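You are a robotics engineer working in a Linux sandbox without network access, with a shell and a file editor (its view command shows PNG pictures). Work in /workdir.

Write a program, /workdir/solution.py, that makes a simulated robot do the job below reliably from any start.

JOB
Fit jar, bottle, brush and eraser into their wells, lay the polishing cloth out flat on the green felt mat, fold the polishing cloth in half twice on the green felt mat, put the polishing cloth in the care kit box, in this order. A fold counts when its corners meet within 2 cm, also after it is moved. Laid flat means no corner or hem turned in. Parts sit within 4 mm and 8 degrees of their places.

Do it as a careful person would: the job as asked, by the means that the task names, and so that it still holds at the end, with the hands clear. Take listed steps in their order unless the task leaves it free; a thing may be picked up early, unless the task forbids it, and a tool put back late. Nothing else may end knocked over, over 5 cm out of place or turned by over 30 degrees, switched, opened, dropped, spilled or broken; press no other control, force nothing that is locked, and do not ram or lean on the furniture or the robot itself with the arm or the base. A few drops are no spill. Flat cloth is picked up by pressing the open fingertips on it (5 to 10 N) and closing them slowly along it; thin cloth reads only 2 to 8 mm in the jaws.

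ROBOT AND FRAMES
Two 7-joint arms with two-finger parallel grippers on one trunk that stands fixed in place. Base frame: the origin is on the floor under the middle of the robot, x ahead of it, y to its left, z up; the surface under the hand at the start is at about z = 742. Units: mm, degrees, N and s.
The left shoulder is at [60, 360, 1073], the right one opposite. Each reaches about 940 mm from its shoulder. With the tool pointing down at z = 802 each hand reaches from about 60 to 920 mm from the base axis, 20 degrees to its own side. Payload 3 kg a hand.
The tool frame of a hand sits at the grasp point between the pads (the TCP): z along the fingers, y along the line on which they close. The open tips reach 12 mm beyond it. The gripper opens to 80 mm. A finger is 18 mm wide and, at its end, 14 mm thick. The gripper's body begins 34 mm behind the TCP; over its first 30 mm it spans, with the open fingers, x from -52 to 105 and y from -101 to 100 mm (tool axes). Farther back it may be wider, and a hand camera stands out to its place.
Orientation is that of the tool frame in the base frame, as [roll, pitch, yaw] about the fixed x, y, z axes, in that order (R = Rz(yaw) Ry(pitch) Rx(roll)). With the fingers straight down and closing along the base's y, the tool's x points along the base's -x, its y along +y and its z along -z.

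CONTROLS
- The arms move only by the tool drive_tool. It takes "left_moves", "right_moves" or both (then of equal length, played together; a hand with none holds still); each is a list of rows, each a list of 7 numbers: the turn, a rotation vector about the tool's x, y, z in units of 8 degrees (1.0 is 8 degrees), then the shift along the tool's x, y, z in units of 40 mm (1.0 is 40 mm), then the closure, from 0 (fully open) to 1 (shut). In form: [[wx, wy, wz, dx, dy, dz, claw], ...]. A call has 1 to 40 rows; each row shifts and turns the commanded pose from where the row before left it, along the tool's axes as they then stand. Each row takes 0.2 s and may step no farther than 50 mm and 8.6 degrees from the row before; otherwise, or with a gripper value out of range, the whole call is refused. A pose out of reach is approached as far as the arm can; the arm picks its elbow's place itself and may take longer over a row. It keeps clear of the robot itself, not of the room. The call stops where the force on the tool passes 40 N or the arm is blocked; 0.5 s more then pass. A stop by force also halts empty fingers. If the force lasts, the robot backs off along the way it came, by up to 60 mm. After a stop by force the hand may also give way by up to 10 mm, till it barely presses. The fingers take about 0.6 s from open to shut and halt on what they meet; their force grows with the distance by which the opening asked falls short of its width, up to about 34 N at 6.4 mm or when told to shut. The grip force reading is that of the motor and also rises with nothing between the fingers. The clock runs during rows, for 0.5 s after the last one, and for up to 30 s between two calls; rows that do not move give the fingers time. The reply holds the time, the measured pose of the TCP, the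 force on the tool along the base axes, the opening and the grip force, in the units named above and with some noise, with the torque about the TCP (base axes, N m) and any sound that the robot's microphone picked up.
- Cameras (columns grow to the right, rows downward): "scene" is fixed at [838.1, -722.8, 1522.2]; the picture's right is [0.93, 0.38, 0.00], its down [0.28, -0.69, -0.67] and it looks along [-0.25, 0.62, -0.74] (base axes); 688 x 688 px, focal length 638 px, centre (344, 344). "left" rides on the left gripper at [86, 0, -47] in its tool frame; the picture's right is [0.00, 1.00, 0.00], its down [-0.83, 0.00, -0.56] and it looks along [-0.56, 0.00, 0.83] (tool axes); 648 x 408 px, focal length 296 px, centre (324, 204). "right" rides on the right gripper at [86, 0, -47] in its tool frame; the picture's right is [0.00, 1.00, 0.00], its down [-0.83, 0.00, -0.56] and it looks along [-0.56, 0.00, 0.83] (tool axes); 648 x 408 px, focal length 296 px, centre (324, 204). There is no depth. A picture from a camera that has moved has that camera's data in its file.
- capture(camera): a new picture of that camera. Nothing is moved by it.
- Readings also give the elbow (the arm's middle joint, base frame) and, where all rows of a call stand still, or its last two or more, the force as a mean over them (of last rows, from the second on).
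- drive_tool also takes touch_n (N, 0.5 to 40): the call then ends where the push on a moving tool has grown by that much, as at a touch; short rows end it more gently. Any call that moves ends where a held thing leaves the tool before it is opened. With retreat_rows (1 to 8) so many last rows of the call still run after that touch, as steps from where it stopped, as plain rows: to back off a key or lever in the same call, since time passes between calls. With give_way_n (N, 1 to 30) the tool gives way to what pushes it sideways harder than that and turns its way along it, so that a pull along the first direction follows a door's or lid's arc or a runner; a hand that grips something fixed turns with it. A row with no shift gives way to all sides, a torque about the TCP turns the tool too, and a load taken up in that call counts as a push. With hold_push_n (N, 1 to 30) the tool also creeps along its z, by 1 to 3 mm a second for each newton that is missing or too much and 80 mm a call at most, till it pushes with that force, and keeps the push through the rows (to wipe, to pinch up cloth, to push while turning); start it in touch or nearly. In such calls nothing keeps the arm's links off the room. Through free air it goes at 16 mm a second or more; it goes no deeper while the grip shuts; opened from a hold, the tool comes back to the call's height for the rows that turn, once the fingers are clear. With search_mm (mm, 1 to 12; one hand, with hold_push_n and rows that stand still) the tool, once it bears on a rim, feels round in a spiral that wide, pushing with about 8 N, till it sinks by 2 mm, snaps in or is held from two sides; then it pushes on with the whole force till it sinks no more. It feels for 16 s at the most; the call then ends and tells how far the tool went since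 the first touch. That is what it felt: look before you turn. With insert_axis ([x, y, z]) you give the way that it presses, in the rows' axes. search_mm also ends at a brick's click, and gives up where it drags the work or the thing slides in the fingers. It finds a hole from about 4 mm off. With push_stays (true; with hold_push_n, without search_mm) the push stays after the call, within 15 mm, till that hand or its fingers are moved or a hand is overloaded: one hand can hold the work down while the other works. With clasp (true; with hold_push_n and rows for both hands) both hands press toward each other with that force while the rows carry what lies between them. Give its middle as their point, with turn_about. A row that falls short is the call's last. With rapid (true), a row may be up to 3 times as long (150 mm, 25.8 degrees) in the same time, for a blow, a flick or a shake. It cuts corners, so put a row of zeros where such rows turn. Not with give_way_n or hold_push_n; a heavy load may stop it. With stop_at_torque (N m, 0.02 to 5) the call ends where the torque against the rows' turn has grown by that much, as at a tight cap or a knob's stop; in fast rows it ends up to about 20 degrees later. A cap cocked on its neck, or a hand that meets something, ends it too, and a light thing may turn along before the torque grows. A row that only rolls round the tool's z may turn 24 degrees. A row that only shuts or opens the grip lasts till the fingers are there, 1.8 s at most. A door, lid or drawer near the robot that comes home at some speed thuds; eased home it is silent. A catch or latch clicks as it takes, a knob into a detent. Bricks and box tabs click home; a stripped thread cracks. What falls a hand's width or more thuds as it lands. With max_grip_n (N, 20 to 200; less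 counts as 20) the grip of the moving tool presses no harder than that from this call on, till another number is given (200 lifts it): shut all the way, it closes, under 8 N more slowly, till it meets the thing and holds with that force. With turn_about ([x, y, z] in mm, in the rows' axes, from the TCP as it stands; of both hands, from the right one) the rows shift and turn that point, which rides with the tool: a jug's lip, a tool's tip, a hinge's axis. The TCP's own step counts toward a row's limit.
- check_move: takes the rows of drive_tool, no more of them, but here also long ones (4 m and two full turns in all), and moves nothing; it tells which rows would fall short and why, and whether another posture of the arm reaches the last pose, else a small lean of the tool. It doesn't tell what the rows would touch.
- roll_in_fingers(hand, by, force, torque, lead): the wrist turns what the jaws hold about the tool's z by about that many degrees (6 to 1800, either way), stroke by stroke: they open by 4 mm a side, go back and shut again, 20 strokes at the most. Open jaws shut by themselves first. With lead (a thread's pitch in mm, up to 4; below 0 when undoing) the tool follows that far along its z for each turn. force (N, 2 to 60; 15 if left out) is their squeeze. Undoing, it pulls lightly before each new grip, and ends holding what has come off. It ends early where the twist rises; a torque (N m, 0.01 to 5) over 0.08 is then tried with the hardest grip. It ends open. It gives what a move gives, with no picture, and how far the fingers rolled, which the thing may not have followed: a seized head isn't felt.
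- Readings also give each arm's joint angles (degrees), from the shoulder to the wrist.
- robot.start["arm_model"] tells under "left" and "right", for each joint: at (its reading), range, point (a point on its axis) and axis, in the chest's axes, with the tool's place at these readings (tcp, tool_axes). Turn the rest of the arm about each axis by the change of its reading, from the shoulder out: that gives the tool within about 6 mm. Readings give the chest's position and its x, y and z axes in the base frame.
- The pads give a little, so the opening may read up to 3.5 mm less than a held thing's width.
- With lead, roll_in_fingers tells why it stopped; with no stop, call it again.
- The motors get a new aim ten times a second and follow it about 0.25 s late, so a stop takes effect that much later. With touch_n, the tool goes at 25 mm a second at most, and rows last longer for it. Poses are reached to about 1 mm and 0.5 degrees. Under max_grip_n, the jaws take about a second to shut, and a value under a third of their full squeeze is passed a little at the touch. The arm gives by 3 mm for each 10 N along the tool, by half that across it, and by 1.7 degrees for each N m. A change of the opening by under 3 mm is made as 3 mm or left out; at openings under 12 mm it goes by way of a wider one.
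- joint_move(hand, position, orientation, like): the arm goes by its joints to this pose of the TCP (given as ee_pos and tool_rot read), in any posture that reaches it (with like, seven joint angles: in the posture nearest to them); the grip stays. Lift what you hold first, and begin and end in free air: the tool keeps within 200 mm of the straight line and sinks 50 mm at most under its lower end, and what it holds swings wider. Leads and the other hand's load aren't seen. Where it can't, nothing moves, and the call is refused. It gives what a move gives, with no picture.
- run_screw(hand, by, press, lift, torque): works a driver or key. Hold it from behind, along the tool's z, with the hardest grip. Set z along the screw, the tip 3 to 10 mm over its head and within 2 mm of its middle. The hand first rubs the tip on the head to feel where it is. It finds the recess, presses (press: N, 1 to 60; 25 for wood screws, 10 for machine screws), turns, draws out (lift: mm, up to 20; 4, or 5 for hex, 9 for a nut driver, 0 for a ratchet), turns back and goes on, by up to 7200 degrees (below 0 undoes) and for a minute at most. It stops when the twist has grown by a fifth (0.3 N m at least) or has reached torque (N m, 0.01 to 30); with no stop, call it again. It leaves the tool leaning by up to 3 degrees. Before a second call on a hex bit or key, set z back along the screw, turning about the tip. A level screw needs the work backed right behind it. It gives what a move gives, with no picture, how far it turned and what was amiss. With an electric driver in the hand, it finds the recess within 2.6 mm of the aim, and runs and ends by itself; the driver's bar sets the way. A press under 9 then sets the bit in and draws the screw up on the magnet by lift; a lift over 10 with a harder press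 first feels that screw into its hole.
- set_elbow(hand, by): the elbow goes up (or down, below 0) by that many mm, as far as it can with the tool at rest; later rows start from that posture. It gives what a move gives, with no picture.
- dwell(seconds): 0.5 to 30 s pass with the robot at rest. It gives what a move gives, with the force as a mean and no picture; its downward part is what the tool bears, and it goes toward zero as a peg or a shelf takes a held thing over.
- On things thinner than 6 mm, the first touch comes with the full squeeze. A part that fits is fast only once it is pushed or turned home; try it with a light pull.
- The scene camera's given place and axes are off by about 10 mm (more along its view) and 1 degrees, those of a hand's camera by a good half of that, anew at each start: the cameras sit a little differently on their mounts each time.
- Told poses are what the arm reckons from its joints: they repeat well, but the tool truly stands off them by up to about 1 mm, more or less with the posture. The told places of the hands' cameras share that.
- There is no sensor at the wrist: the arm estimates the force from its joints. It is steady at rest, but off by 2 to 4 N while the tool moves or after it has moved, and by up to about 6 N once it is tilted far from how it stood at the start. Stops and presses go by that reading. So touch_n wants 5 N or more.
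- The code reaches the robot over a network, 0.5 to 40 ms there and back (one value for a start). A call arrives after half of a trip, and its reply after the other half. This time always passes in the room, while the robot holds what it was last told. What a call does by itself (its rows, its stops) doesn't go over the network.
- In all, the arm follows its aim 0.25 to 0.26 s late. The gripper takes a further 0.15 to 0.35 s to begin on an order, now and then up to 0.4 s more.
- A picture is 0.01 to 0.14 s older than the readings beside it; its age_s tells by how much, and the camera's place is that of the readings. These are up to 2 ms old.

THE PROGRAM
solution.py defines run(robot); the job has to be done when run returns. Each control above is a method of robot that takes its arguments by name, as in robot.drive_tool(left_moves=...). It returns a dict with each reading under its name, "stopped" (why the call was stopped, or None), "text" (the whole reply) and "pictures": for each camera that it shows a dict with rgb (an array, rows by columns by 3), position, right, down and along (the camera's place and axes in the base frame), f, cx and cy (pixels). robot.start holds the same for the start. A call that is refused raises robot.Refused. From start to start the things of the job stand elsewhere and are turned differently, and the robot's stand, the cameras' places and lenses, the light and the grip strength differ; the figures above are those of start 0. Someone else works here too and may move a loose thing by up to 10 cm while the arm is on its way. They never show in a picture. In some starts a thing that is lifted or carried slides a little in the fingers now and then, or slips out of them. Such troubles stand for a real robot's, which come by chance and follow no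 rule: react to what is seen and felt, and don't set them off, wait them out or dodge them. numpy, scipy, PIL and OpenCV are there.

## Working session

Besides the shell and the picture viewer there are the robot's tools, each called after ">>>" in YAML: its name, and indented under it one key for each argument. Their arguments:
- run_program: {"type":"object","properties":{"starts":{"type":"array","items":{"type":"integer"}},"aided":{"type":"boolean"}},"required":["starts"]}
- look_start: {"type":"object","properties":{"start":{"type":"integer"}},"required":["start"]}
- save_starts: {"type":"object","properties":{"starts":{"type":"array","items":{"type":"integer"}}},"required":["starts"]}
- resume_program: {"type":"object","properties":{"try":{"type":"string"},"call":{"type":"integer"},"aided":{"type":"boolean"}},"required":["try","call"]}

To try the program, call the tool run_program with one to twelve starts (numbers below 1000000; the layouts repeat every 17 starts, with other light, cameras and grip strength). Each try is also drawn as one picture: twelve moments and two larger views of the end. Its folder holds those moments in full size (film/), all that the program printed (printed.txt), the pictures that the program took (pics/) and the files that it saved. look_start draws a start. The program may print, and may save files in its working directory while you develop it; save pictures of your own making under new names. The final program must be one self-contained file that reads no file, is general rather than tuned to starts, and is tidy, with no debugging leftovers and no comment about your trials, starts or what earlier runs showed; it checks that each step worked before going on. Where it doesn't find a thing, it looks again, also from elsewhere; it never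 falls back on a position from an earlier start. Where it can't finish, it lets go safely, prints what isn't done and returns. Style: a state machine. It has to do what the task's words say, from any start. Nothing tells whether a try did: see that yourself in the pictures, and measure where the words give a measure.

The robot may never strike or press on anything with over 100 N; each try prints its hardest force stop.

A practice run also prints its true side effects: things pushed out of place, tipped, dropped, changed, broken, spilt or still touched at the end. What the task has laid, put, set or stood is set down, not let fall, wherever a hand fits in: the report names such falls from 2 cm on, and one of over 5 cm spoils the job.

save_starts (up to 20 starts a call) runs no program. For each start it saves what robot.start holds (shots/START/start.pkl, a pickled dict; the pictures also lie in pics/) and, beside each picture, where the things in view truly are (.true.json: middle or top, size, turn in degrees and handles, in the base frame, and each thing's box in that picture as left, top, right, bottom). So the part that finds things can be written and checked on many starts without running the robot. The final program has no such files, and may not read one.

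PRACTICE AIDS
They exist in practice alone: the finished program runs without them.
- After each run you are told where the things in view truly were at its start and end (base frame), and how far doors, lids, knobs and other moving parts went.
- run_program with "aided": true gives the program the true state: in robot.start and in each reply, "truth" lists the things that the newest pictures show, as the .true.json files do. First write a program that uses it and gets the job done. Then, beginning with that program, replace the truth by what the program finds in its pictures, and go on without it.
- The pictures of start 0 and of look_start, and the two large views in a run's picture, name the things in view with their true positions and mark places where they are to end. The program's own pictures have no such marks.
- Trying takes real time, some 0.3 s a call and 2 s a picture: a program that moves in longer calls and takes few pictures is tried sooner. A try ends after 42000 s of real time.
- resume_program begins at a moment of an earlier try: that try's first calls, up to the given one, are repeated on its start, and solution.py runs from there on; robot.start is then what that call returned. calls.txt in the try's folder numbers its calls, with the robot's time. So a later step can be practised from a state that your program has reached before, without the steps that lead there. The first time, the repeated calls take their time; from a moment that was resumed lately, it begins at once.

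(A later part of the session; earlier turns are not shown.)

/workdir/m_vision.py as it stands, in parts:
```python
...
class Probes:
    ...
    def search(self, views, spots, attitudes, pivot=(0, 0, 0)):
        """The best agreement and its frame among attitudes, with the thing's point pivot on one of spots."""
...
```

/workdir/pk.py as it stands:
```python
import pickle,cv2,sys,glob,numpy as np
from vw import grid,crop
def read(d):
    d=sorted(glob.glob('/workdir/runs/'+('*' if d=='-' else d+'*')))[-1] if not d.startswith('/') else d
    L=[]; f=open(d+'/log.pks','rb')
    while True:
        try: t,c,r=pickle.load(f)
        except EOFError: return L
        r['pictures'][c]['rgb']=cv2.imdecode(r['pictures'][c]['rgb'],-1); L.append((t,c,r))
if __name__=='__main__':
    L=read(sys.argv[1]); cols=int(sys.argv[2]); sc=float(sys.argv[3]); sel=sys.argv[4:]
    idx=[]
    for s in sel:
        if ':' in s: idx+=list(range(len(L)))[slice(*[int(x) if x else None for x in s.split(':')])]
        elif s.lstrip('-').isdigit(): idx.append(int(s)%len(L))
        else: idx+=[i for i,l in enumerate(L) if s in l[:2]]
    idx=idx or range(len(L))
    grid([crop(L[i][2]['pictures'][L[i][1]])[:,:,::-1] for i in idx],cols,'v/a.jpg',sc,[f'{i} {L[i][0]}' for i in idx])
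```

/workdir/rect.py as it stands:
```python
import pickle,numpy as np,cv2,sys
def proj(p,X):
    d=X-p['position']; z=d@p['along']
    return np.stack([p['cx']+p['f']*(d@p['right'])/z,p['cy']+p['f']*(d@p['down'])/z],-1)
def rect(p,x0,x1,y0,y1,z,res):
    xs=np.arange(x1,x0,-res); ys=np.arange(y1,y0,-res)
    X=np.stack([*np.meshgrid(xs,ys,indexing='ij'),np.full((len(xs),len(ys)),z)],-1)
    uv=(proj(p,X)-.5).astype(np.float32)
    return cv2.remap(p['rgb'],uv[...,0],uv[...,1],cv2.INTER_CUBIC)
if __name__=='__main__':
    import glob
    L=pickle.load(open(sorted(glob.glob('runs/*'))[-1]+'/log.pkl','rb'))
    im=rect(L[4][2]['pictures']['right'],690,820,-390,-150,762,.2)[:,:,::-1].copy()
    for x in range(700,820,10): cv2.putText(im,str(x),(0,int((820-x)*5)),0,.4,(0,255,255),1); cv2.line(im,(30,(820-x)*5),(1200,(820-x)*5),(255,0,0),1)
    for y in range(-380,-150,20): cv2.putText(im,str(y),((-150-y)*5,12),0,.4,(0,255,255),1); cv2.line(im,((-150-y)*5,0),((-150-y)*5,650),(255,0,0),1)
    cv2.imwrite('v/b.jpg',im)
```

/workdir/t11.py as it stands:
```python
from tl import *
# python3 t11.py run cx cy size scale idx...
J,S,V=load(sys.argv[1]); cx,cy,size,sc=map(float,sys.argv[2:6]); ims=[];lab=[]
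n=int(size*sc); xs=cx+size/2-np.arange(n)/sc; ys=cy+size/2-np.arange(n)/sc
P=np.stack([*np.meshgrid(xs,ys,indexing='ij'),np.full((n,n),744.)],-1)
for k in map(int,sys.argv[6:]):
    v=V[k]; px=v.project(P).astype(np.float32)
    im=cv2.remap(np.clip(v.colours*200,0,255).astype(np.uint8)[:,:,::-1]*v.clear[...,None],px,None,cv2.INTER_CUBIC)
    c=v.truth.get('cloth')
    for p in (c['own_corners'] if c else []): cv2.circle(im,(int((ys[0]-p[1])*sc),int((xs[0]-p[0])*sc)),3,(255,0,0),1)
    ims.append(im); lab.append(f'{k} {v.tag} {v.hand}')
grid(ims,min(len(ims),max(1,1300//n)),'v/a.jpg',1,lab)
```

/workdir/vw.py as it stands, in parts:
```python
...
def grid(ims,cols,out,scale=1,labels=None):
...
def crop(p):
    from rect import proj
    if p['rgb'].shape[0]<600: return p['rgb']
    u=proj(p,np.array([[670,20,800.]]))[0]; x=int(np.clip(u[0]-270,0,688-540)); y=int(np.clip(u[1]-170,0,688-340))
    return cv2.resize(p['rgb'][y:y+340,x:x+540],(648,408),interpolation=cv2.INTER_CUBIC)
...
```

```bash
cd /workdir && for s in 37 42 39; do echo S$s; grep -E "pic .*(study_cloth|smooth|centre|fold|stow|check|turn)" runs/068_start$s/trace.txt | awk '{printf "%s:%s:%s ",$3,substr($4,1,1),$5}'; echo; done; cat vw.py
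```

```text
S37
31:l:study_cloth 32:l:smooth_cloth 33:r:study_cloth 34:l:smooth_cloth 35:l:study_cloth 36:l:study_cloth 37:l:smooth_cloth 38:l:study_cloth 39:l:smooth_cloth 40:l:study_cloth 41:l:study_cloth 42:r:smooth_cloth 43:l:study_cloth 44:l:smooth_cloth 45:l:study_cloth 46:l:smooth_cloth 47:l:study_cloth 48:l:smooth_cloth 49:l:study_cloth 50:l:smooth_cloth 51:l:study_cloth 52:l:smooth_cloth 53:l:study_cloth 54:r:smooth_cloth 55:l:study_cloth 56:l:smooth_cloth 57:l:study_cloth 58:l:smooth_cloth 59:l:study_cloth 60:l:smooth_cloth 
S42
31:l:study_cloth 32:l:smooth_cloth 33:r:study_cloth 34:l:smooth_cloth 35:l:study_cloth 36:l:study_cloth 37:l:centre_cloth 38:l:study_cloth 39:l:fold_once 40:r:fold_once 41:l:fold_once 42:r:fold_once 43:l:turn_strip 44:r:fold_twice 45:l:fold_twice 46:r:fold_twice 47:l:fold_twice 48:r:fold_twice 49:r:turn_packet 50:r:stow_cloth 51:r:stow_cloth 52:r:stow_cloth 53:r:check_all 
S39
41:l:study_cloth 42:l:smooth_cloth 43:r:study_cloth 44:l:smooth_cloth 45:l:study_cloth 46:l:study_cloth 47:l:centre_cloth 48:l:study_cloth 49:r:study_cloth 50:l:fold_once 51:r:fold_once 52:l:fold_once 53:r:fold_once 54:r:turn_strip 55:r:fold_twice 56:l:fold_twice 57:r:fold_twice 58:l:fold_twice 59:r:fold_twice 60:r:turn_packet 61:r:stow_cloth 62:r:stow_cloth 63:r:stow_cloth 64:r:check_all 65:r:check_all 
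import pickle,numpy as np,cv2,sys,glob
from rect import rect
def grid(ims,cols,out,scale=1,labels=None):
    h=max(i.shape[0] for i in ims); w=max(i.shape[1] for i in ims); T=[]
    for k,i in enumerate(ims):
        c=np.zeros((h,w,3),np.uint8); c[:i.shape[0],:i.shape[1]]=i
        if scale!=1: c=cv2.resize(c,None,fx=scale,fy=scale,interpolation=cv2.INTER_AREA if scale<1 else cv2.INTER_CUBIC)
        if labels: cv2.putText(c,str(labels[k]),(5,14),0,.45,(0,255,255),1)
        T.append(c)
    while len(T)%cols: T.append(T[0]*0)
    cv2.imwrite(out,np.vstack([np.hstack(T[i:i+cols]) for i in range(0,len(T),cols)]))
def crop(p):
    from rect import proj
    if p['rgb'].shape[0]<600: return p['rgb']
    u=proj(p,np.array([[670,20,800.]]))[0]; x=int(np.clip(u[0]-270,0,688-540)); y=int(np.clip(u[1]-170,0,688-340))
    return cv2.resize(p['rgb'][y:y+340,x:x+540],(648,408),interpolation=cv2.INTER_CUBIC)
if __name__=='__main__':
    d=sys.argv[1]
    if d=='-': d=sorted(glob.glob('runs/*'))[-1]
    L=pickle.load(open(d+'/log.pkl','rb'))
    cols=int(sys.argv[2]); sc=float(sys.argv[3]); sel=sys.argv[4:]
    L=[(i,l) for i,l in enumerate(L) if (not sel and l[0]!='start') or l[1] in sel or str(i) in sel]
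    grid([crop(l[2]['pictures'][l[1]])[:,:,::-1] for i,l in L],cols,'v/a.jpg',sc,[f'{i} {l[0]}' for i,l in L])
```

```bash
cd /workdir && cat > mp.py <<'EOF'
# python3 mp.py cols scale run:idx,idx run:idx ...
import sys
from pk import read
from vw import grid,crop
ims=[];lab=[]
for a in sys.argv[3:]:
    r,ix=a.split(':'); L=read(r)
    for i in map(int,ix.split(',')): ims.append(crop(L[i][2]['pictures'][L[i][1]])[:,:,::-1]); lab.append(f'{r} {i} {L[i][0]}')
grid(ims,int(sys.argv[1]),'v/a.jpg',float(sys.argv[2]),lab)
EOF
python3 mp.py 3 0.72 068_start37:31,33,36,59 068_start42:33,36,38 068_start39:43,49
```

```text
(no output)
```

View /workdir/v/a.jpg

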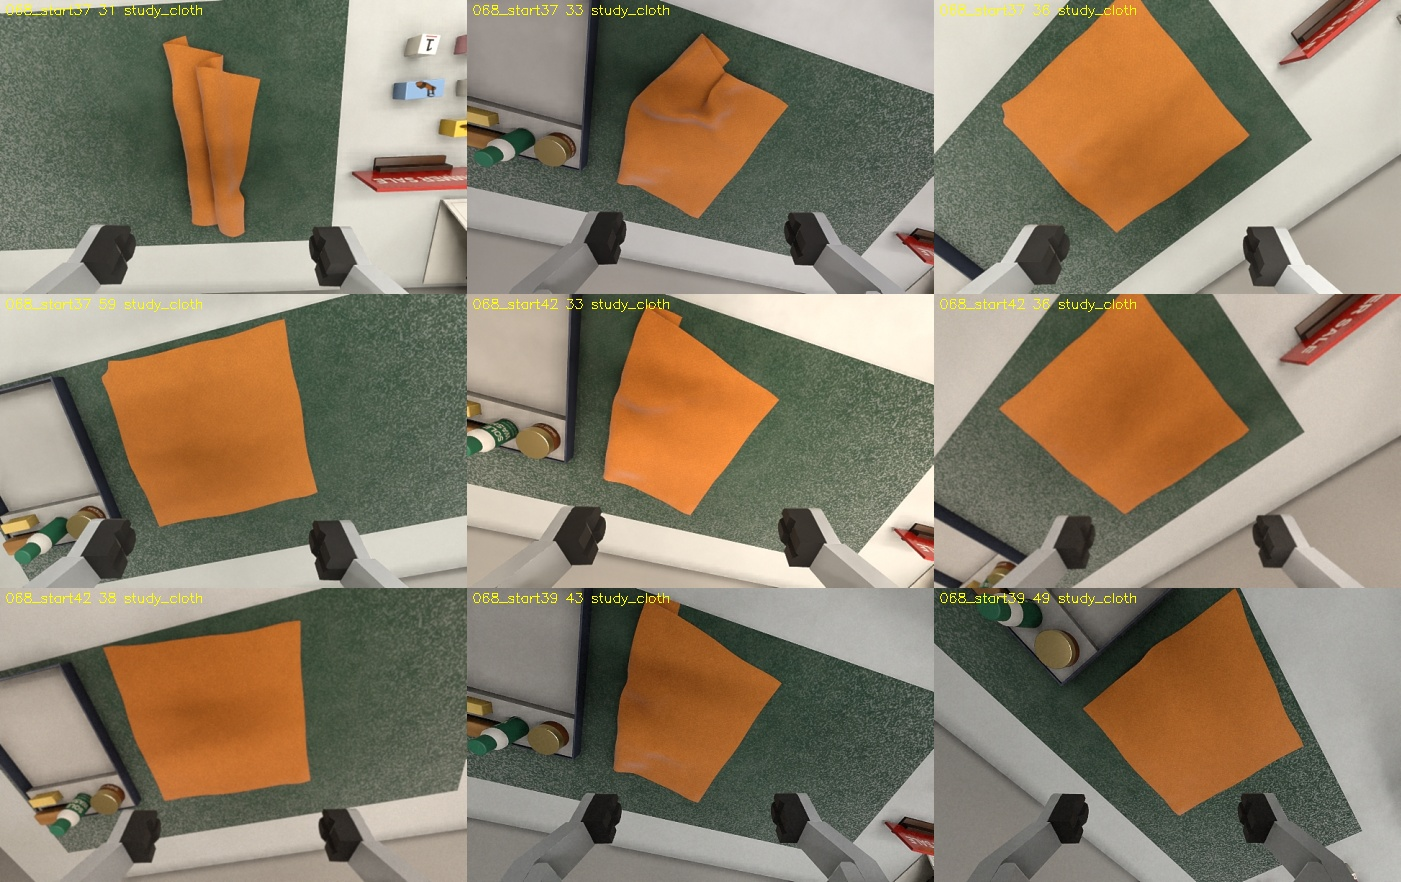

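```bash
cd /workdir && python3 t11.py 068_start42 720 35 380 1.7 38 && cp v/a.jpg v/b.jpg && python3 t11.py 068_start37 665 45 380 1.7 59 && python3 -c "
import cv2,numpy as np
a=np.hstack([cv2.imread('v/b.jpg'),cv2.imread('v/a.jpg')]); cv2.imwrite('v/a.jpg',a)"; grep -E "^#.*(n=)" runs/068_start42/trace.txt | sed -n '78,104p' | cut -c1-200
```

```text
#109 t=142.3 real 4 n=8   | l [696.4, 304.6, 1030.1] [-179.8, -9.9, 177.4] F[0.3, 0.5, -1.2] o79.9 g0
#111 t=143.3 real 2 n=1   | l [696.2, 304.7, 1029.9] [-179.8, -9.9, 177.4] F[0.3, 0.8, -1.2] o79.9 g0
#112 t=145.8 real 6 n=10   | l [754.1, 289.5, 889.8] [-179.8, -0.2, 107.5] F[0.3, 1.2, -0.6] o79.9 g0
#114 t=146.8 real 2 n=2   | l [753.4, 289.6, 802.2] [-179.8, -0.2, 107.5] F[1.5, 2.0, 1.2] o79.9 g0
#115 t=147.9 real 6 n=3   | l [753.7, 289.8, 760.0] [-179.7, -0.2, 107.6] F[2.8, -0.3, 1.4] o79.9 g0
#116 t=149.2 real 9 n=4   | l [754.8, 289.7, 758.4] [-179.6, -0.2, 107.6] F[5.1, 0.2, 9.0] o79.7 g0
#117 t=153.0 real 24 n=16   | l [689.9, -91.0, 756.5] [179.8, -0.5, 90.1] F[2.4, 4.8, 5.6] o79.9 g0
#118 t=153.9 real 5 n=2   | l [688.2, -91.6, 802.0] [-180.0, -0.3, 90.0] F[2.4, 1.7, -1.1] o79.9 g0
#119 t=155.2 real 2 n=4   | l [688.8, -92.3, 889.1] [-179.9, -0.3, 89.9] F[0.9, 1.0, 0.8] o79.9 g0
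#120 t=158.7 real 9 n=14   | l [428.1, 418.6, 998.3] [-179.9, 0.0, -179.8] F[1.7, 1.9, 0.2] o79.9 g0
#121 t=159.5 real 2 n=1   | r [429.6, -438.7, 999.3] [180.0, 0.0, -180.0] F[1.1, -0.1, -0.8] o79.9 g0
#122 t=162.6 real 7 n=13   | r [669.2, 25.8, 1030.0] [-179.9, -10.1, -164.2] F[0.1, 0.1, -1.1] o79.9 g0
#124 t=163.5 real 1 n=1   | r [669.2, 25.8, 1029.8] [-180.0, -10.0, -164.2] F[1.2, -0.4, -1.3] o79.9 g0
#125 t=166.7 real 5 n=13   | r [429.9, -439.7, 1000.3] [179.9, 0.1, 179.9] F[1.2, -0.6, -0.3] o79.9 g0
#126 t=167.4 real 1 n=1   | l [428.1, 418.9, 998.6] [180.0, 0.0, -179.9] F[1.3, 2.1, -1.1] o79.9 g0
#127 t=170.4 real 4 n=12   | l [769.8, 102.9, 890.0] [-179.9, -0.1, -105.1] F[0.4, -0.8, 0.5] o79.9 g0
#129 t=171.4 real 2 n=2   | l [771.0, 102.8, 803.0] [-179.7, -0.1, -105.0] F[2.5, 0.5, 0.1] o79.9 g0
#130 t=172.6 real 3 n=3   | l [770.8, 102.6, 760.6] [-179.8, -0.1, -105.0] F[2.5, 0.3, 0.4] o79.9 g0
#131 t=173.9 real 6 n=4   | l [770.4, 102.8, 756.1] [-179.9, -0.1, -105.0] F[1.3, 2.3, 4.2] o79.9 g0
#132 t=176.8 real 15 n=12   | l [746.0, 397.5, 756.0] [-180.0, -0.4, -89.8] F[1.9, -1.4, 7.4] o79.9 g0
#133 t=177.8 real 3 n=2   | l [745.0, 399.0, 802.6] [180.0, -0.3, -89.8] F[3.3, 1.7, -1.4] o79.9 g0
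#134 t=179.1 real 2 n=4   | l [744.6, 399.8, 889.8] [180.0, -0.3, -89.8] F[1.2, 1.2, -0.8] o79.9 g0
#135 t=182.4 real 5 n=14   | l [709.5, 239.2, 1029.5] [179.7, -19.8, 174.5] F[1.8, 0.3, 0.1] o79.9 g0
#137 t=183.3 real 1 n=1   | l [709.5, 239.4, 1029.5] [179.7, -19.8, 174.6] F[1.7, 0.2, 0.2] o79.9 g0
#138 t=185.0 real 2 n=6   | l [759.7, 341.9, 1030.1] [-180.0, -10.3, 138.7] F[1.7, 1.2, 1.1] o79.9 g0
#140 t=185.9 real 2 n=1   | l [759.8, 341.8, 1030.1] [179.9, -10.3, 138.8] F[1.7, 1.1, 1.1] o79.9 g0
#141 t=188.1 real 3 n=8   | l [742.6, 129.6, 891.0] [179.9, 10.4, 88.2] F[1.4, 3.9, -1.6] o79.9 g0
```

View /workdir/v/a.jpg

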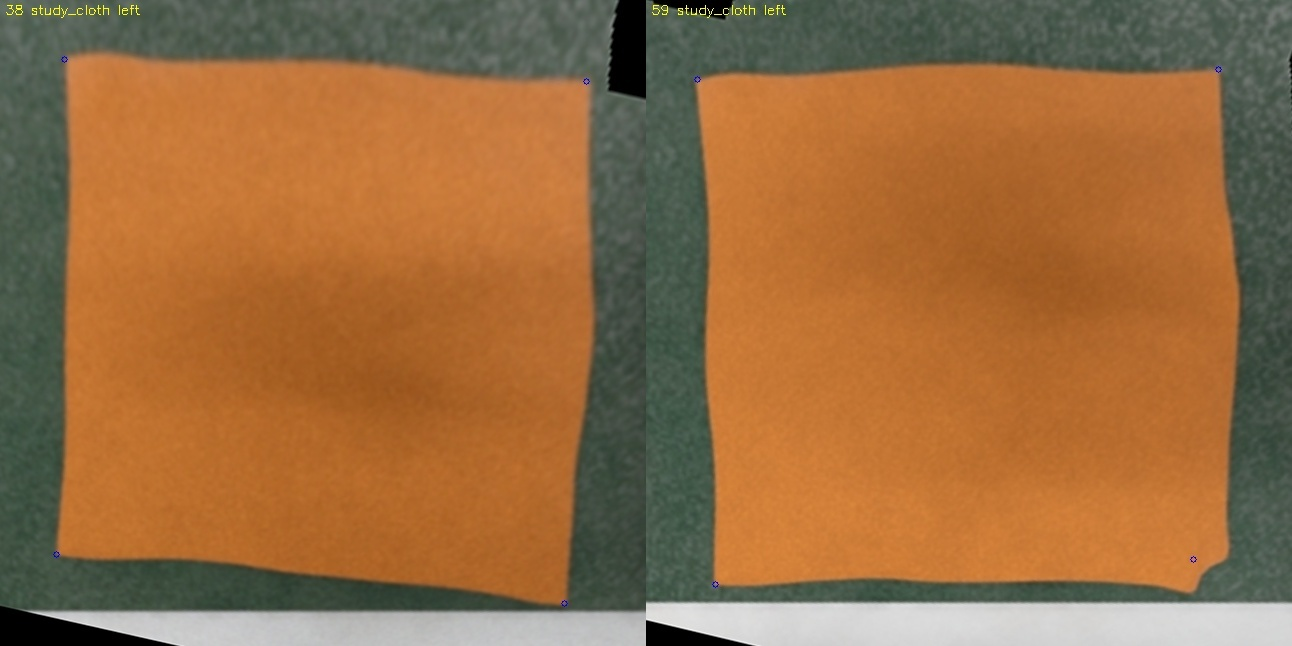

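```bash
cd /workdir && cat > s1.py <<'EOF'
import sys,glob,re,numpy as np
for d in sorted(glob.glob('/workdir/runs/'+sys.argv[1]+'*')):
    T=open(d+'/trace.txt').read()
    if '== smooth_cloth' not in T: continue
    pre,post=T.split('== smooth_cloth',1)
    C=np.array(eval(re.findall(r'truth polishing cloth (\[\[.*\]\])',pre)[-1]))[:,:2]
    e=(C[2]-C[1])/np.linalg.norm(C[2]-C[1]); n=np.array([-e[1],e[0]])
    L=[l for l in post.split('== smooth_cloth')[0].split('\n') if ' n=' in l]
    P=[(np.array(eval(re.search(r'\| . (\[.*?\])',l)[1])),eval(re.search(r'\] (\[.*?\]) F',l)[1]),eval(re.search(r'F(\[.*?\])',l)[1]),l.split('|')[1][1]) for l in L]
    k=[i for i,p in enumerate(P) if p[0][2]<761]
    a,b=P[k[-2]],P[k[-1]]
    print(d[-7:],a[3],'along %.0f in %.1f z %.1f'%((a[0][:2]-C[1])@e,(a[0][:2]-C[1])@n,a[0][2]),'yaw rel %.1f'%((a[1][2]-np.degrees(np.arctan2(e[1],e[0])))%180),'pitch',a[1][1],'F',a[2][2],b[2][2],'e %.0f'%np.degrees(np.arctan2(e[1],e[0])),'move',(b[0]-a[0]).round(),re.findall(r'share ([\d.]+)',post)[:3],re.findall(r'TRUE \((\[.*?\])',post)[:2])
EOF
python3 s1.py 068; python3 mp.py 3 0.72 068_start37:32 068_start42:32 068_start39:42 068_start38:36,37,38
```

```text
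start37 l along 137 in -2.6 z 758.5 yaw rel 100.4 pitch -0.3 F 10.6 9.5 e -4 move [ -52. -318.   -2.] ['0.671', '1.002', '1.011'] ['[125, 267, 173, 292, 307, 324]', '[281, 279, 306, 292, 415, 404]']
start38 l along 136 in -1.7 z 757.8 yaw rel 99.7 pitch 10.0 F 7.9 2.8 e -1 move [ -36. -365.   -1.] ['0.684', '0.997', '1.011'] ['[130, 270, 180, 292, 314, 326]', '[281, 280, 306, 292, 415, 404]']
start39 l along 135 in 0.7 z 757.0 yaw rel 99.3 pitch -0.2 F 6.3 7.1 e -9 move [ -31. -376.   -0.] ['0.743', '1.012', '1.008'] ['[201, 286, 179, 293, 318, 373]', '[299, 302, 305, 293, 414, 434]']
start40 l along 136 in 0.9 z 759.8 yaw rel 102.0 pitch 9.9 F 10.6 5.9 e -13 move [ -24. -360.   -2.] ['0.748', '1.006', '1.012'] ['[201, 287, 183, 293, 322, 371]', '[300, 302, 305, 295, 416, 434]']
start41 l along 138 in -0.7 z 759.3 yaw rel 100.7 pitch 10.0 F 9.5 8.7 e -8 move [ -63. -376.   -0.] ['0.751', '1.021', '1.016'] ['[197, 284, 183, 294, 320, 369]', '[299, 302, 306, 294, 416, 434]']
start42 l along 139 in -0.3 z 758.4 yaw rel 101.0 pitch -0.2 F 9.0 5.6 e 7 move [ -65. -381.   -2.] ['0.740', '1.011', '1.021'] ['[196, 276, 145, 289, 287, 365]', '[300, 305, 307, 289, 415, 434]']
start43 l along 137 in 2.1 z 759.8 yaw rel 100.9 pitch 17.8 F 8.8 5.1 e -13 move [ -53. -356.   -2.] ['0.749', '1.011', '1.018'] ['[198, 284, 176, 293, 316, 369]', '[300, 301, 306, 292, 414, 433]']
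start44 l along 136 in 0.2 z 758.7 yaw rel 101.0 pitch -0.1 F 11.6 6.1 e -7 move [ -55. -346.   -2.] ['0.730', '1.001', '1.010'] ['[194, 280, 172, 289, 309, 364]', '[301, 302, 306, 291, 414, 435]']
start45 l along 137 in -1.7 z 756.6 yaw rel 100.4 pitch 0.1 F 10.0 7.1 e -1 move [ -47. -365.    0.] ['0.740', '1.011', '1.008'] ['[200, 284, 185, 292, 318, 373]', '[300, 301, 306, 293, 414, 434]']
start46 l along 138 in 1.4 z 759.0 yaw rel 99.8 pitch 10.0 F 7.0 5.6 e -14 move [ -44. -368.   -1.] ['0.751', '1.013', '1.012'] ['[203, 282, 188, 292, 321, 372]', '[298, 301, 308, 293, 415, 433]']
start47 l along 139 in -1.3 z 758.8 yaw rel 100.2 pitch 17.9 F 9.5 11.6 e 9 move [ -35. -366.   -0.] ['0.745', '1.005', '1.013'] ['[198, 285, 179, 292, 315, 372]', '[299, 302, 306, 292, 414, 434]']
```

View /workdir/v/a.jpg

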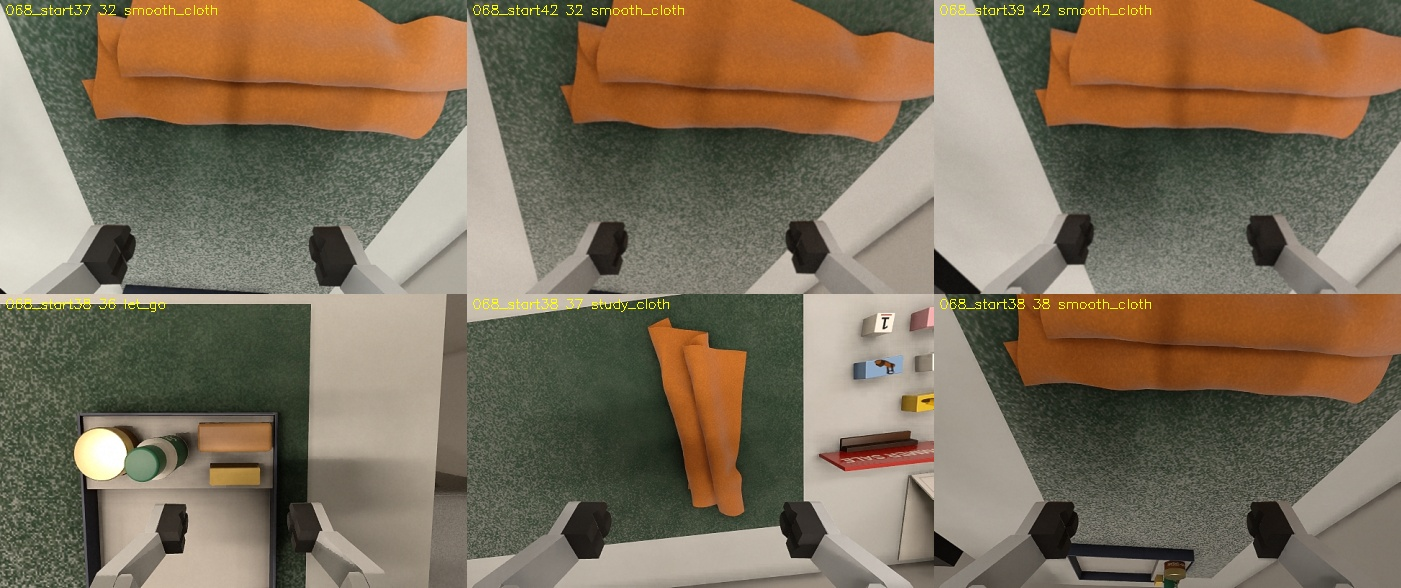

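```bash
cd /workdir && cat > lp.py <<'EOF'
import sys,glob,re
for d in sorted(glob.glob('/workdir/runs/'+sys.argv[1]+'*')):
    print(d.split('/')[-1],' '.join('%s%s:%s'%(m[0],m[1][0],m[2]) for m in re.findall(r'pic (\d+) (\w+) (\w*)',open(d+'/trace.txt').read()) if re.search(sys.argv[2],m[2])))
EOF
python3 lp.py 068 "twice|stow|check|packet"; awk '/== fold_twice/,/== turn_packet/' runs/068_start45/trace.txt | grep -v truth | cut -c1-290 | sed 's/the held thing left the tool; the commanded pose is now the measured one//' | tail -22
```

```text
068_start37 
068_start38 
068_start39 55r:fold_twice 56l:fold_twice 57r:fold_twice 58l:fold_twice 59r:fold_twice 60r:turn_packet 61r:stow_cloth 62r:stow_cloth 63r:stow_cloth 64r:check_all 65r:check_all
068_start40 44r:fold_twice 45l:fold_twice 46r:fold_twice 47l:fold_twice 48r:fold_twice 49r:turn_packet 50r:stow_cloth 51r:stow_cloth 52r:stow_cloth 53r:check_all 54r:check_all
068_start41 44r:fold_twice 45l:fold_twice 46r:fold_twice 47l:fold_twice 48r:fold_twice 49r:turn_packet 50r:stow_cloth 51r:stow_cloth 52r:stow_cloth 53r:check_all
068_start42 44r:fold_twice 45l:fold_twice 46r:fold_twice 47l:fold_twice 48r:fold_twice 49r:turn_packet 50r:stow_cloth 51r:stow_cloth 52r:stow_cloth 53r:check_all
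068_start43 44r:fold_twice 45l:fold_twice 46r:fold_twice 47l:fold_twice 48r:fold_twice 49r:turn_packet 50r:stow_cloth 51r:stow_cloth 52r:stow_cloth 53r:check_all
068_start44 53r:fold_twice 54l:fold_twice 55r:fold_twice 56l:fold_twice 57r:fold_twice 58r:turn_packet 59r:stow_cloth 60r:stow_cloth 61r:stow_cloth 62r:check_all
068_start45 49r:fold_twice 50l:fold_twice 51r:fold_twice 52l:fold_twice 53r:fold_twice
068_start46 47r:fold_twice 48l:fold_twice 49r:fold_twice 50l:fold_twice 51r:fold_twice 52r:turn_packet 53r:stow_cloth 54r:stow_cloth 55r:stow_cloth 56r:check_all 57r:check_all
068_start47 42r:fold_twice 43l:fold_twice 44r:fold_twice 45l:fold_twice 46r:fold_twice 47r:turn_packet 48r:stow_cloth 49r:stow_cloth 50r:stow_cloth 51r:check_all
068_start48 
#218 pic 50 left fold_twice
#219 pic 51 right fold_twice
#220 t=307.4 real 3 n=5   | l [667.6, 88.9, 785.0] [-178.9, 19.8, 87.9] F[1.3, 0.2, 1.8] o56.0 g0 | r [664.1, -9.4, 786.3] [179.1, 20.0, -92.6] F[-1.4, -1.5, -0.4] o56.0 g0
#221 t=308.3 real 5 n=2   | l [667.4, 88.9, 760.5] [-179.0, 19.8, 87.8] F[2.5, -0.3, 0.5] o56.0 g0 | r [663.9, -9.1, 761.7] [179.1, 20.1, -92.5] F[-0.2, -0.9, 0.6] o56.0 g0
#222 t=310.2 real 19 n=7   | l [668.4, 88.5, 758.6] [-180.0, 19.7, 87.5] F[-6.6, 2.1, 30.8] o55.6 g0 | r [664.2, -8.8, 757.9] [179.7, 20.1, -92.4] F[-7.6, -2.5, 23.4] o56.0 g0
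#223 t=312.6 real 22 n=7 {'max_grip_n': 200}  | l [672.0, 88.7, 758.9] [179.9, 19.7, 87.4] F[4.0, -1.1, 26.9] o23.6 g6 | r [665.5, -8.3, 757.8] [179.9, 20.1, -92.3] F[-1.4, -1.0, 22.4] o22.8 g5
#224 t=314.1 real 18 n=5  stopped in row 4 (right hand):  | l [668.4, 88.9, 759.6] [-179.5, 19.6, 87.6] F[1.6, -0.4, 1.7] o21.6 g0 | r [664.1, -8.9, 758.5] [179.4, 19.9, -92.5] F[-0.8, -0.2, 1.8] o21.6 g1
#225 t=316.3 real 22 n=1 {'max_grip_n': 20}  | l [668.5, 88.8, 759.5] [-179.7, 19.6, 87.5] F[0.1, -1.2, 2.5] o2.8 g16 | r [663.9, -8.3, 759.6] [179.6, 20.0, -92.4] F[-1.4, -0.1, 3.0] o3.2 g18
#226 t=319.4 real 31 n=13   | l [762.9, 84.5, 905.6] [169.7, 20.2, 87.6] F[2.1, 1.1, 1.2] o2.8 g16 | r [758.8, -13.1, 906.3] [-170.0, 20.2, -92.1] F[-0.6, -1.0, -0.1] o3.0 g18
#227 pic 52 left fold_twice
#228 t=325.4 real 49 n=20   | l [533.3, 93.3, 792.1] [142.3, 20.2, 87.9] F[1.7, 0.0, 1.8] o2.8 g16 | r [529.8, -4.4, 791.9] [-141.9, 20.0, -92.2] F[-0.9, -0.9, -0.7] o3.0 g17
#229 t=326.6 real 10 n=1   | l [533.2, 93.3, 792.2] [141.8, 20.0, 87.7] F[1.4, 0.5, 2.0] o23.6 g0 | r [529.8, -4.5, 792.0] [-141.9, 20.0, -92.2] F[-0.9, -1.0, -0.9] o24.0 g0
#230 t=327.9 real 8 n=4   | l [502.9, 94.7, 828.0] [141.9, 20.0, 87.8] F[1.3, 1.2, 0.6] o23.6 g0 | r [498.6, -3.6, 827.3] [-141.8, 20.0, -92.2] F[-0.6, 0.2, -2.4] o24.0 g0
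#231 t=330.3 real 5 n=5   | l [670.3, 138.9, 889.9] [-178.9, 20.2, 87.8] F[1.7, -0.3, 0.6] o23.6 g0 | r [662.6, -60.3, 890.4] [179.4, 20.1, -92.1] F[-2.0, -1.9, -1.0] o24.0 g0
#232 t=331.1 real 2 n=1   | l [670.6, 138.4, 889.8] [-179.1, 20.1, 87.8] F[1.0, -0.3, 0.5] o23.6 g0
#233 t=334.2 real 5 n=13   | l [429.5, 419.9, 999.9] [179.8, 0.0, -180.0] F[0.5, -0.9, 2.2] o80.0 g0
#234 t=335.0 real 1 n=1   | r [662.4, -59.7, 890.7] [179.4, 20.1, -92.1] F[-1.2, -1.9, -0.8] o24.0 g0
#235 t=337.9 real 4 n=11   | r [582.9, 39.1, 1030.0] [-180.0, -20.3, -161.0] F[-0.7, -2.0, -0.4] o80.0 g0
#236 pic 53 right fold_twice
   > cloth share 0.322 yaw -11.9 [596.  15.] [[517, 117], [504, -42], [656, -92], [700, 34]] [160, 160, 133, 201, 251, 210] TRUE ([30, 89, 15, 72, 61, 99], (0.32, 785.0))
#237 t=338.8 real 1 n=1   | l [429.5, 419.8, 1000.1] [179.8, 0.0, 179.9] F[0.9, 0.4, 0.4] o80.0 g0 | r [582.9, 39.0, 1029.9] [180.0, -20.3, -160.9] F[-0.7, -2.0, -0.4] o80.0 g0
#238 t=341.9 real 5 n=13   | l [429.9, 419.8, 1000.0] [-179.7, 0.2, 179.9] F[0.1, 0.4, 0.2] o80.0 g0 | r [429.4, -439.4, 999.0] [179.9, 0.2, -180.0] F[0.0, -0.9, -0.3] o80.0 g0
```

```bash
cd /workdir && python3 mp.py 3 0.72 068_start45:52 068_start39:58 068_start47:45 068_start39:59,62,63,64 068_start41:52 068_start42:53; for s in 39 40 41 42 43 44 46 47; do awk '/== fold_twice/,/== turn_packet/' runs/068_start$s/trace.txt | grep -B2 "'max_grip_n': 20}" | sed -E 's/the held thing left the tool; the commanded pose is now the measured one//; s/ \[-?1[0-9.]+, [-0-9., ]+\]//g; s/t=.* n=//' | cut -c1-190; done
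```

```text
#251 2   | l [674.7, 86.2, 758.6] F[4.8, 4.1, 24.2] o21.4 g0 | r [668.5, -12.9, 758.2] F[2.4, -0.8, 22.9] o20.3 g0
#252 5   | l [668.8, 83.5, 759.9] F[2.6, 2.6, -1.4] o21.4 g0 | r [663.3, -13.2, 760.2] F[0.1, 0.1, 1.2] o20.3 g0
#253 1 {'max_grip_n': 20}  | l [668.6, 83.6, 760.2] F[2.4, 2.3, -1.7] o3.2 g23 | r [663.7, -13.0, 761.1] F[0.3, 0.5, 2.6] o3.2 g22
#192 1 {'max_grip_n': 200}  | l [672.1, 58.3, 758.9] F[4.0, 2.6, 25.3] o20.9 g3 | r [667.5, -38.0, 758.1] F[1.4, 0.9, 24.9] o21.3 g4
#193 5   | l [666.9, 57.4, 760.4] F[1.3, 0.1, 1.4] o20.2 g0 | r [662.9, -39.6, 759.9] F[0.9, 1.7, 0.3] o20.2 g0
#194 1 {'max_grip_n': 20}  | l [666.8, 57.3, 760.6] F[1.2, 0.0, 1.0] o3.3 g22 | r [663.3, -39.5, 760.4] F[0.9, 1.8, 1.5] o3.3 g22
#198 2   | l [672.7, 60.8, 759.8] F[-0.6, 1.6, 25.6] o19.2 g0 | r [671.4, -36.3, 759.2] F[4.5, -1.7, 24.5] o20.9 g0
#199 5   | l [668.3, 60.6, 760.9] F[0.1, 0.4, 0.8] o20.1 g0 | r [664.6, -35.9, 760.0] F[0.7, -0.3, 0.6] o21.1 g0
#200 1 {'max_grip_n': 20}  | l [667.9, 60.6, 761.3] F[-0.2, 0.0, 0.3] o3.2 g20 | r [665.0, -35.8, 761.3] F[1.1, -0.1, 2.1] o3.2 g21
#197 2   | l [722.6, 81.7, 759.2] F[4.5, 1.6, 24.2] o22.3 g0 | r [718.5, -14.9, 758.2] F[4.4, 0.7, 19.8] o20.4 g1
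#198 5   | l [717.0, 81.5, 759.7] F[3.6, 2.0, 1.7] o22.5 g0 | r [713.9, -16.0, 760.1] F[1.7, -0.2, -0.5] o20.4 g0
#199 1 {'max_grip_n': 20}  | l [716.4, 81.3, 760.2] F[2.7, 1.3, 0.9] o3.4 g22 | r [714.5, -15.9, 761.4] F[1.4, -0.3, 0.8] o3.4 g20
#193 7 {'max_grip_n': 200}  | l [677.0, 58.5, 758.5] F[-0.8, -0.8, 20.9] o21.8 g4 | r [672.7, -38.1, 758.4] F[-1.3, 1.2, 25.5] o21.4 g5
#194 5   | l [673.3, 59.6, 761.3] F[0.5, 0.1, -1.5] o20.7 g0 | r [668.4, -39.2, 759.8] F[0.6, 2.5, -0.4] o20.1 g0
#195 1 {'max_grip_n': 20}  | l [673.1, 59.5, 762.0] F[0.3, 0.0, -1.1] o3.1 g19 | r [668.5, -39.1, 760.2] F[0.4, 2.8, -0.3] o3.7 g20
#230 2   | l [673.6, 57.5, 758.7] F[1.8, 2.5, 25.4] o19.0 g3 | r [670.1, -40.7, 759.4] F[6.5, 0.0, 25.9] o19.8 g0
#231 5   | l [668.2, 56.5, 760.3] F[0.4, 0.2, 2.0] o17.8 g0 | r [663.2, -40.7, 760.5] F[0.0, -0.9, 3.8] o19.5 g0
#232 1 {'max_grip_n': 20}  | l [667.9, 56.4, 760.5] F[0.2, 0.0, 2.0] o3.0 g26 | r [663.6, -40.0, 762.2] F[-0.6, -1.0, 6.0] o3.5 g26
#214 2   | l [672.9, 54.9, 758.9] F[6.3, -2.4, 22.5] o20.8 g0 | r [667.3, -41.5, 758.8] F[-0.6, -1.3, 26.7] o21.1 g1
#215 5   | l [666.3, 55.3, 759.9] F[0.6, -1.8, 1.1] o21.1 g1 | r [663.1, -41.7, 760.0] F[-1.0, 0.2, -1.0] o21.1 g0
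#216 1 {'max_grip_n': 20}  | l [666.0, 55.1, 759.8] F[-2.1, -1.8, 2.0] o3.6 g22 | r [663.3, -41.5, 760.7] F[-0.5, 1.1, 1.5] o3.6 g22
#186 2   | l [722.7, 56.7, 759.2] F[0.8, -1.5, 26.2] o23.2 g0 | r [720.2, -39.4, 758.3] F[1.6, -1.5, 22.7] o19.5 g0
#187 5   | l [718.8, 57.9, 761.5] F[-1.7, -1.0, 2.8] o22.9 g0 | r [714.7, -40.0, 760.0] F[-1.2, -0.8, -0.5] o19.5 g0
#188 1 {'max_grip_n': 20}  | l [718.6, 57.9, 761.9] F[-1.8, -1.2, 3.0] o3.1 g22 | r [715.0, -39.7, 761.1] F[-2.0, -0.5, 2.4] o3.1 g22
```

View /workdir/v/a.jpg

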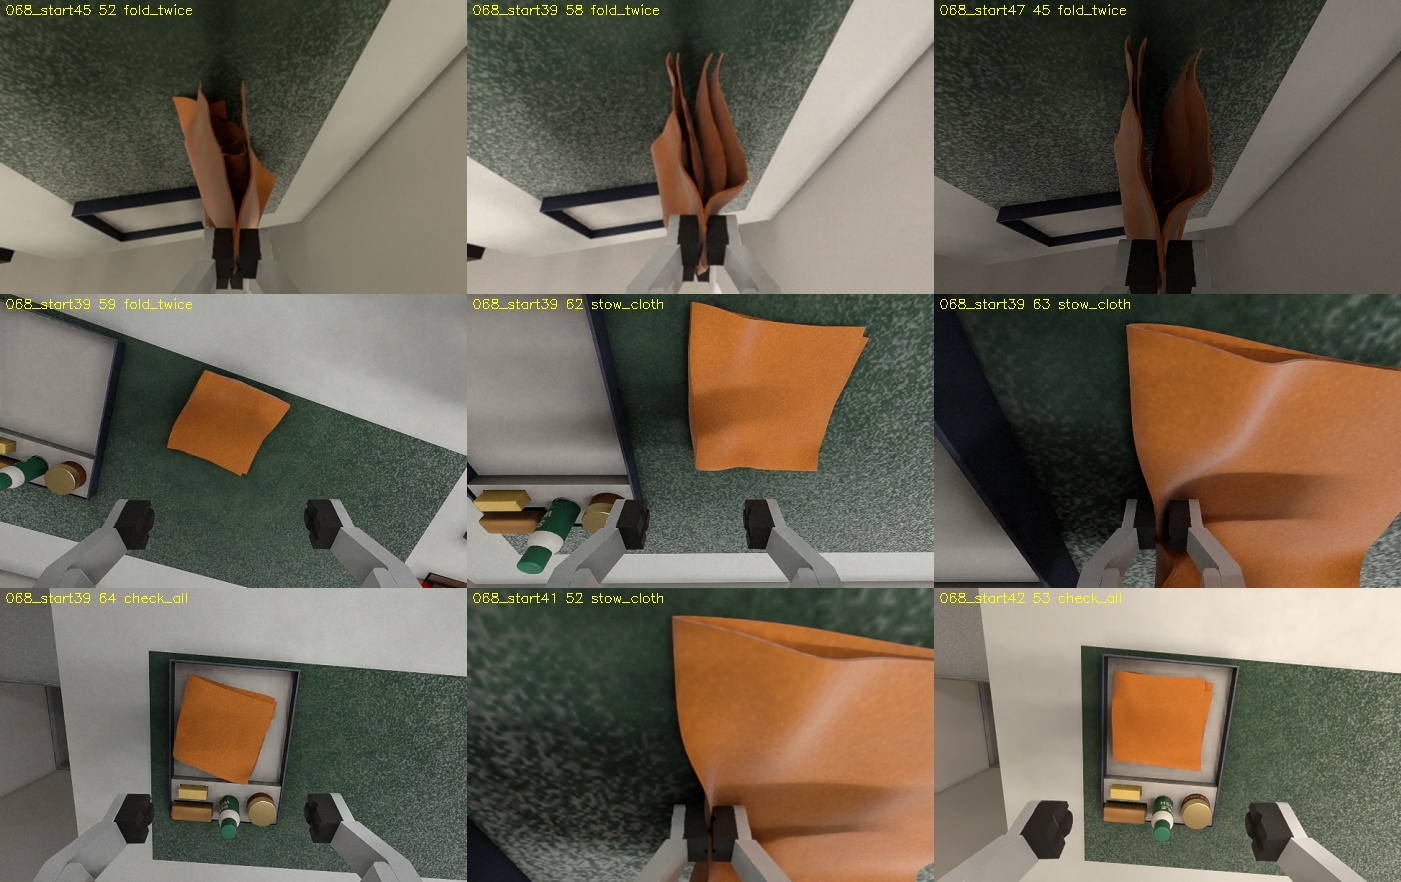

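```bash
cd /workdir && for s in 39 40 41 42 43 44 46 47; do echo S$s; awk '/== stow_cloth/,/== zz/' runs/068_start$s/trace.txt | grep -E "truth polishing|> cloth|'max_grip_n': 20}|n=[2-4][0-9] " | sed -E 's/t=.* n=//; s/TRUE.*//' | cut -c1-150; done
```

```text
S39
     truth polishing cloth [[559, 56, 745], [555, 60, 748], [547, 53, 748], [554, 46, 743]] 0.27 780.0
   > cloth share 0.282 yaw -2.0 [620. -23.] [[547, 54], [529, -96], [692, -99], [706, 54]] [151, 163, 154, 159, 211, 232] 
#282 1 {'max_grip_n': 20}  | r [616.9, -98.9, 764.1] [179.8, 0.0, -179.3] F[-1.5, 0.8, 4.3] o6.1 g18
     truth polishing cloth [[560, 47, 746], [559, 46, 748], [550, 36, 748], [555, 38, 743]] 0.26 788.0
#285 24   | r [615.0, -341.8, 784.4] [155.0, 0.0, -179.9] F[0.5, 1.4, 1.3] o3.2 g18
     truth polishing cloth [[568, -193, 749], [583, -194, 752], [572, -199, 752], [561, -197, 747]] 0.28 777.0
   > cloth share 0.282 yaw -11.7 [ 625. -284.] [[560, -198], [531, -348], [676, -372], [721, -228]] [153, 147, 151, 164, 209, 225] 
S40
     truth polishing cloth [[556, 13, 745], [553, 20, 748], [546, 13, 748], [551, 5, 743]] 0.27 782.0
   > cloth share 0.285 yaw -2.7 [620. -62.] [[553, 21], [528, -135], [693, -139], [707, 16]] [158, 165, 156, 154, 213, 234] 
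#223 1 {'max_grip_n': 20}  | r [617.3, -138.8, 764.3] [179.7, 0.5, -179.8] F[-2.3, 0.0, 2.6] o6.4 g18
     truth polishing cloth [[556, 5, 745], [557, 3, 748], [549, -6, 748], [551, -2, 743]] 0.25 790.0
#226 28   | r [615.6, -442.2, 784.8] [154.8, 0.3, 180.0] F[-0.6, -0.3, 1.4] o3.3 g21
     truth polishing cloth [[566, -295, 749], [582, -297, 751], [574, -300, 752], [560, -298, 747]] 0.28 777.0
   > cloth share 0.284 yaw -11.7 [ 627. -385.] [[566, -295], [532, -447], [682, -471], [723, -328]] [156, 152, 149, 160, 211, 225] 
S41
     truth polishing cloth [[555, 18, 745], [558, 20, 747], [546, 17, 749], [548, 4, 743]] 0.27 780.0
   > cloth share 0.284 yaw -5.8 [620. -60.] [[546, 18], [527, -131], [692, -136], [707, 19]] [150, 165, 156, 161, 212, 234] 
#229 1 {'max_grip_n': 20}  | r [612.0, -138.4, 762.4] [-179.9, 0.1, 179.4] F[1.8, 0.8, 1.3] o2.2 g17
     truth polishing cloth [[555, 16, 745], [566, 15, 747], [547, -3, 747], [548, 3, 743]] 0.26 779.0
#232 28   | r [617.6, -444.2, 787.4] [155.1, 0.0, -179.8] F[0.1, 0.5, 1.2] o2.4 g17
     truth polishing cloth [[556, -287, 749], [570, -286, 751], [548, -307, 751], [550, -300, 747]] 0.28 776.0
   > cloth share 0.291 yaw -4.5 [ 622. -377.] [[557, -287], [538, -455], [688, -459], [711, -305]] [169, 150, 156, 155, 216, 229] 
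S42
     truth polishing cloth [[594, 51, 745], [603, 53, 747], [588, 50, 749], [593, 40, 743]] 0.27 774.0
   > cloth share 0.288 yaw 0.0 [669. -24.] [[588, 49], [586, -104], [746, -97], [749, 63]] [153, 160, 160, 162, 215, 233] 
#228 1 {'max_grip_n': 20}  | r [670.3, -102.9, 764.9] [-180.0, 0.2, -179.1] F[2.4, -0.9, 2.5] o5.5 g20
     truth polishing cloth [[596, 44, 746], [609, 44, 748], [591, 31, 747], [595, 34, 743]] 0.26 774.0
#231 24   | r [666.8, -344.3, 786.0] [155.2, 0.0, 179.9] F[0.9, -1.1, -0.3] o2.7 g20
     truth polishing cloth [[591, -198, 750], [606, -197, 752], [584, -213, 752], [591, -205, 747]] 0.27 774.0
   > cloth share 0.284 yaw -1.4 [ 664. -282.] [[591, -199], [584, -358], [738, -359], [746, -202]] [159, 154, 157, 155, 217, 225] 
S43
     truth polishing cloth [[560, 15, 745], [559, 22, 748], [553, 13, 748], [554, 5, 743]] 0.26 774.0
   > cloth share 0.285 yaw -2.6 [622. -59.] [[561, 25], [534, -136], [695, -134], [707, 18]] [163, 161, 152, 146, 208, 232] 
#224 1 {'max_grip_n': 20}  | r [619.8, -138.6, 761.8] [179.9, 0.2, 179.9] F[-0.8, 1.7, -0.4] o2.0 g31
     truth polishing cloth [[560, 14, 745], [562, 18, 748], [558, 0, 748], [554, 4, 743]] 0.26 785.0
#227 31   | r [616.7, -491.8, 785.4] [155.1, -0.1, -179.7] F[0.0, 4.0, -0.4] o2.0 g19
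     truth polishing cloth [[548, -333, 749], [559, -330, 751], [552, -350, 753], [540, -347, 747]] 0.29 771.0
   > cloth share 0.299 yaw -4.6 [ 616. -421.] [[548, -332], [533, -499], [688, -502], [698, -346]] [168, 155, 156, 151, 220, 225] 
S44
     truth polishing cloth [[552, 16, 746], [556, 21, 748], [545, 14, 749], [547, 9, 743]] 0.27 771.0
   > cloth share 0.283 yaw 0.0 [619. -60.] [[544, 14], [534, -140], [690, -138], [704, 22]] [154, 156, 161, 160, 211, 235] 
#261 1 {'max_grip_n': 20}  | r [620.5, -138.8, 763.2] [179.8, 0.3, 179.4] F[-0.6, 0.4, 4.8] o4.0 g23
     truth polishing cloth [[552, -2, 746], [556, -1, 748], [542, -10, 748], [547, -7, 743]] 0.25 779.0
#264 25   | r [616.0, -392.5, 785.1] [154.9, 0.1, 179.7] F[0.2, -0.6, 2.7] o3.8 g22
     truth polishing cloth [[540, -254, 750], [545, -252, 752], [530, -263, 751], [538, -253, 747]] 0.26 780.0
   > cloth share 0.274 yaw 0.5 [ 612. -328.] [[537, -254], [533, -407], [688, -398], [687, -241]] [153, 155, 157, 151, 209, 226] 
S46
     truth polishing cloth [[557, 15, 745], [553, 18, 748], [547, 14, 749], [549, 4, 743]] 0.27 780.0
   > cloth share 0.288 yaw 0.0 [621. -61.] [[546, 15], [531, -135], [696, -136], [707, 19]] [151, 165, 155, 161, 213, 234] 
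#245 1 {'max_grip_n': 20}  | r [621.6, -138.4, 763.1] [179.8, 0.2, -178.8] F[-0.3, -0.1, 2.0] o2.3 g39
     truth polishing cloth [[560, 9, 745], [565, 0, 748], [556, -7, 748], [553, 0, 743]] 0.27 781.0
#248 28   | r [617.0, -442.4, 785.5] [155.2, -0.2, -179.7] F[-0.8, 0.1, -1.0] o2.6 g22
     truth polishing cloth [[578, -281, 749], [592, -295, 752], [582, -296, 753], [571, -288, 747]] 0.29 782.0
   > cloth share 0.297 yaw -16.8 [ 631. -379.] [[578, -280], [530, -436], [680, -470], [732, -335]] [163, 154, 145, 164, 216, 226] 
S47
     truth polishing cloth [[595, 10, 744], [603, 19, 747], [591, 13, 748], [592, -2, 743]] 0.28 771.0
   > cloth share 0.294 yaw -0.8 [669. -61.] [[592, 15], [583, -140], [743, -138], [749, 25]] [155, 160, 163, 157, 215, 234] 
#217 1 {'max_grip_n': 20}  | r [667.6, -140.5, 764.6] [179.7, 0.3, -179.8] F[-4.0, 0.2, 4.8] o6.5 g27
     truth polishing cloth [[597, 3, 744], [609, 7, 748], [595, -6, 748], [594, -8, 743]] 0.27 780.0
#220 25   | r [665.5, -391.7, 784.9] [154.8, -0.2, 179.9] F[-1.3, 0.7, 0.6] o2.8 g21
     truth polishing cloth [[595, -249, 748], [607, -246, 752], [592, -259, 752], [593, -254, 747]] 0.27 772.0
   > cloth share 0.285 yaw -2.2 [ 668. -330.] [[595, -248], [584, -406], [743, -407], [751, -252]] [158, 159, 155, 156, 217, 227] 
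```

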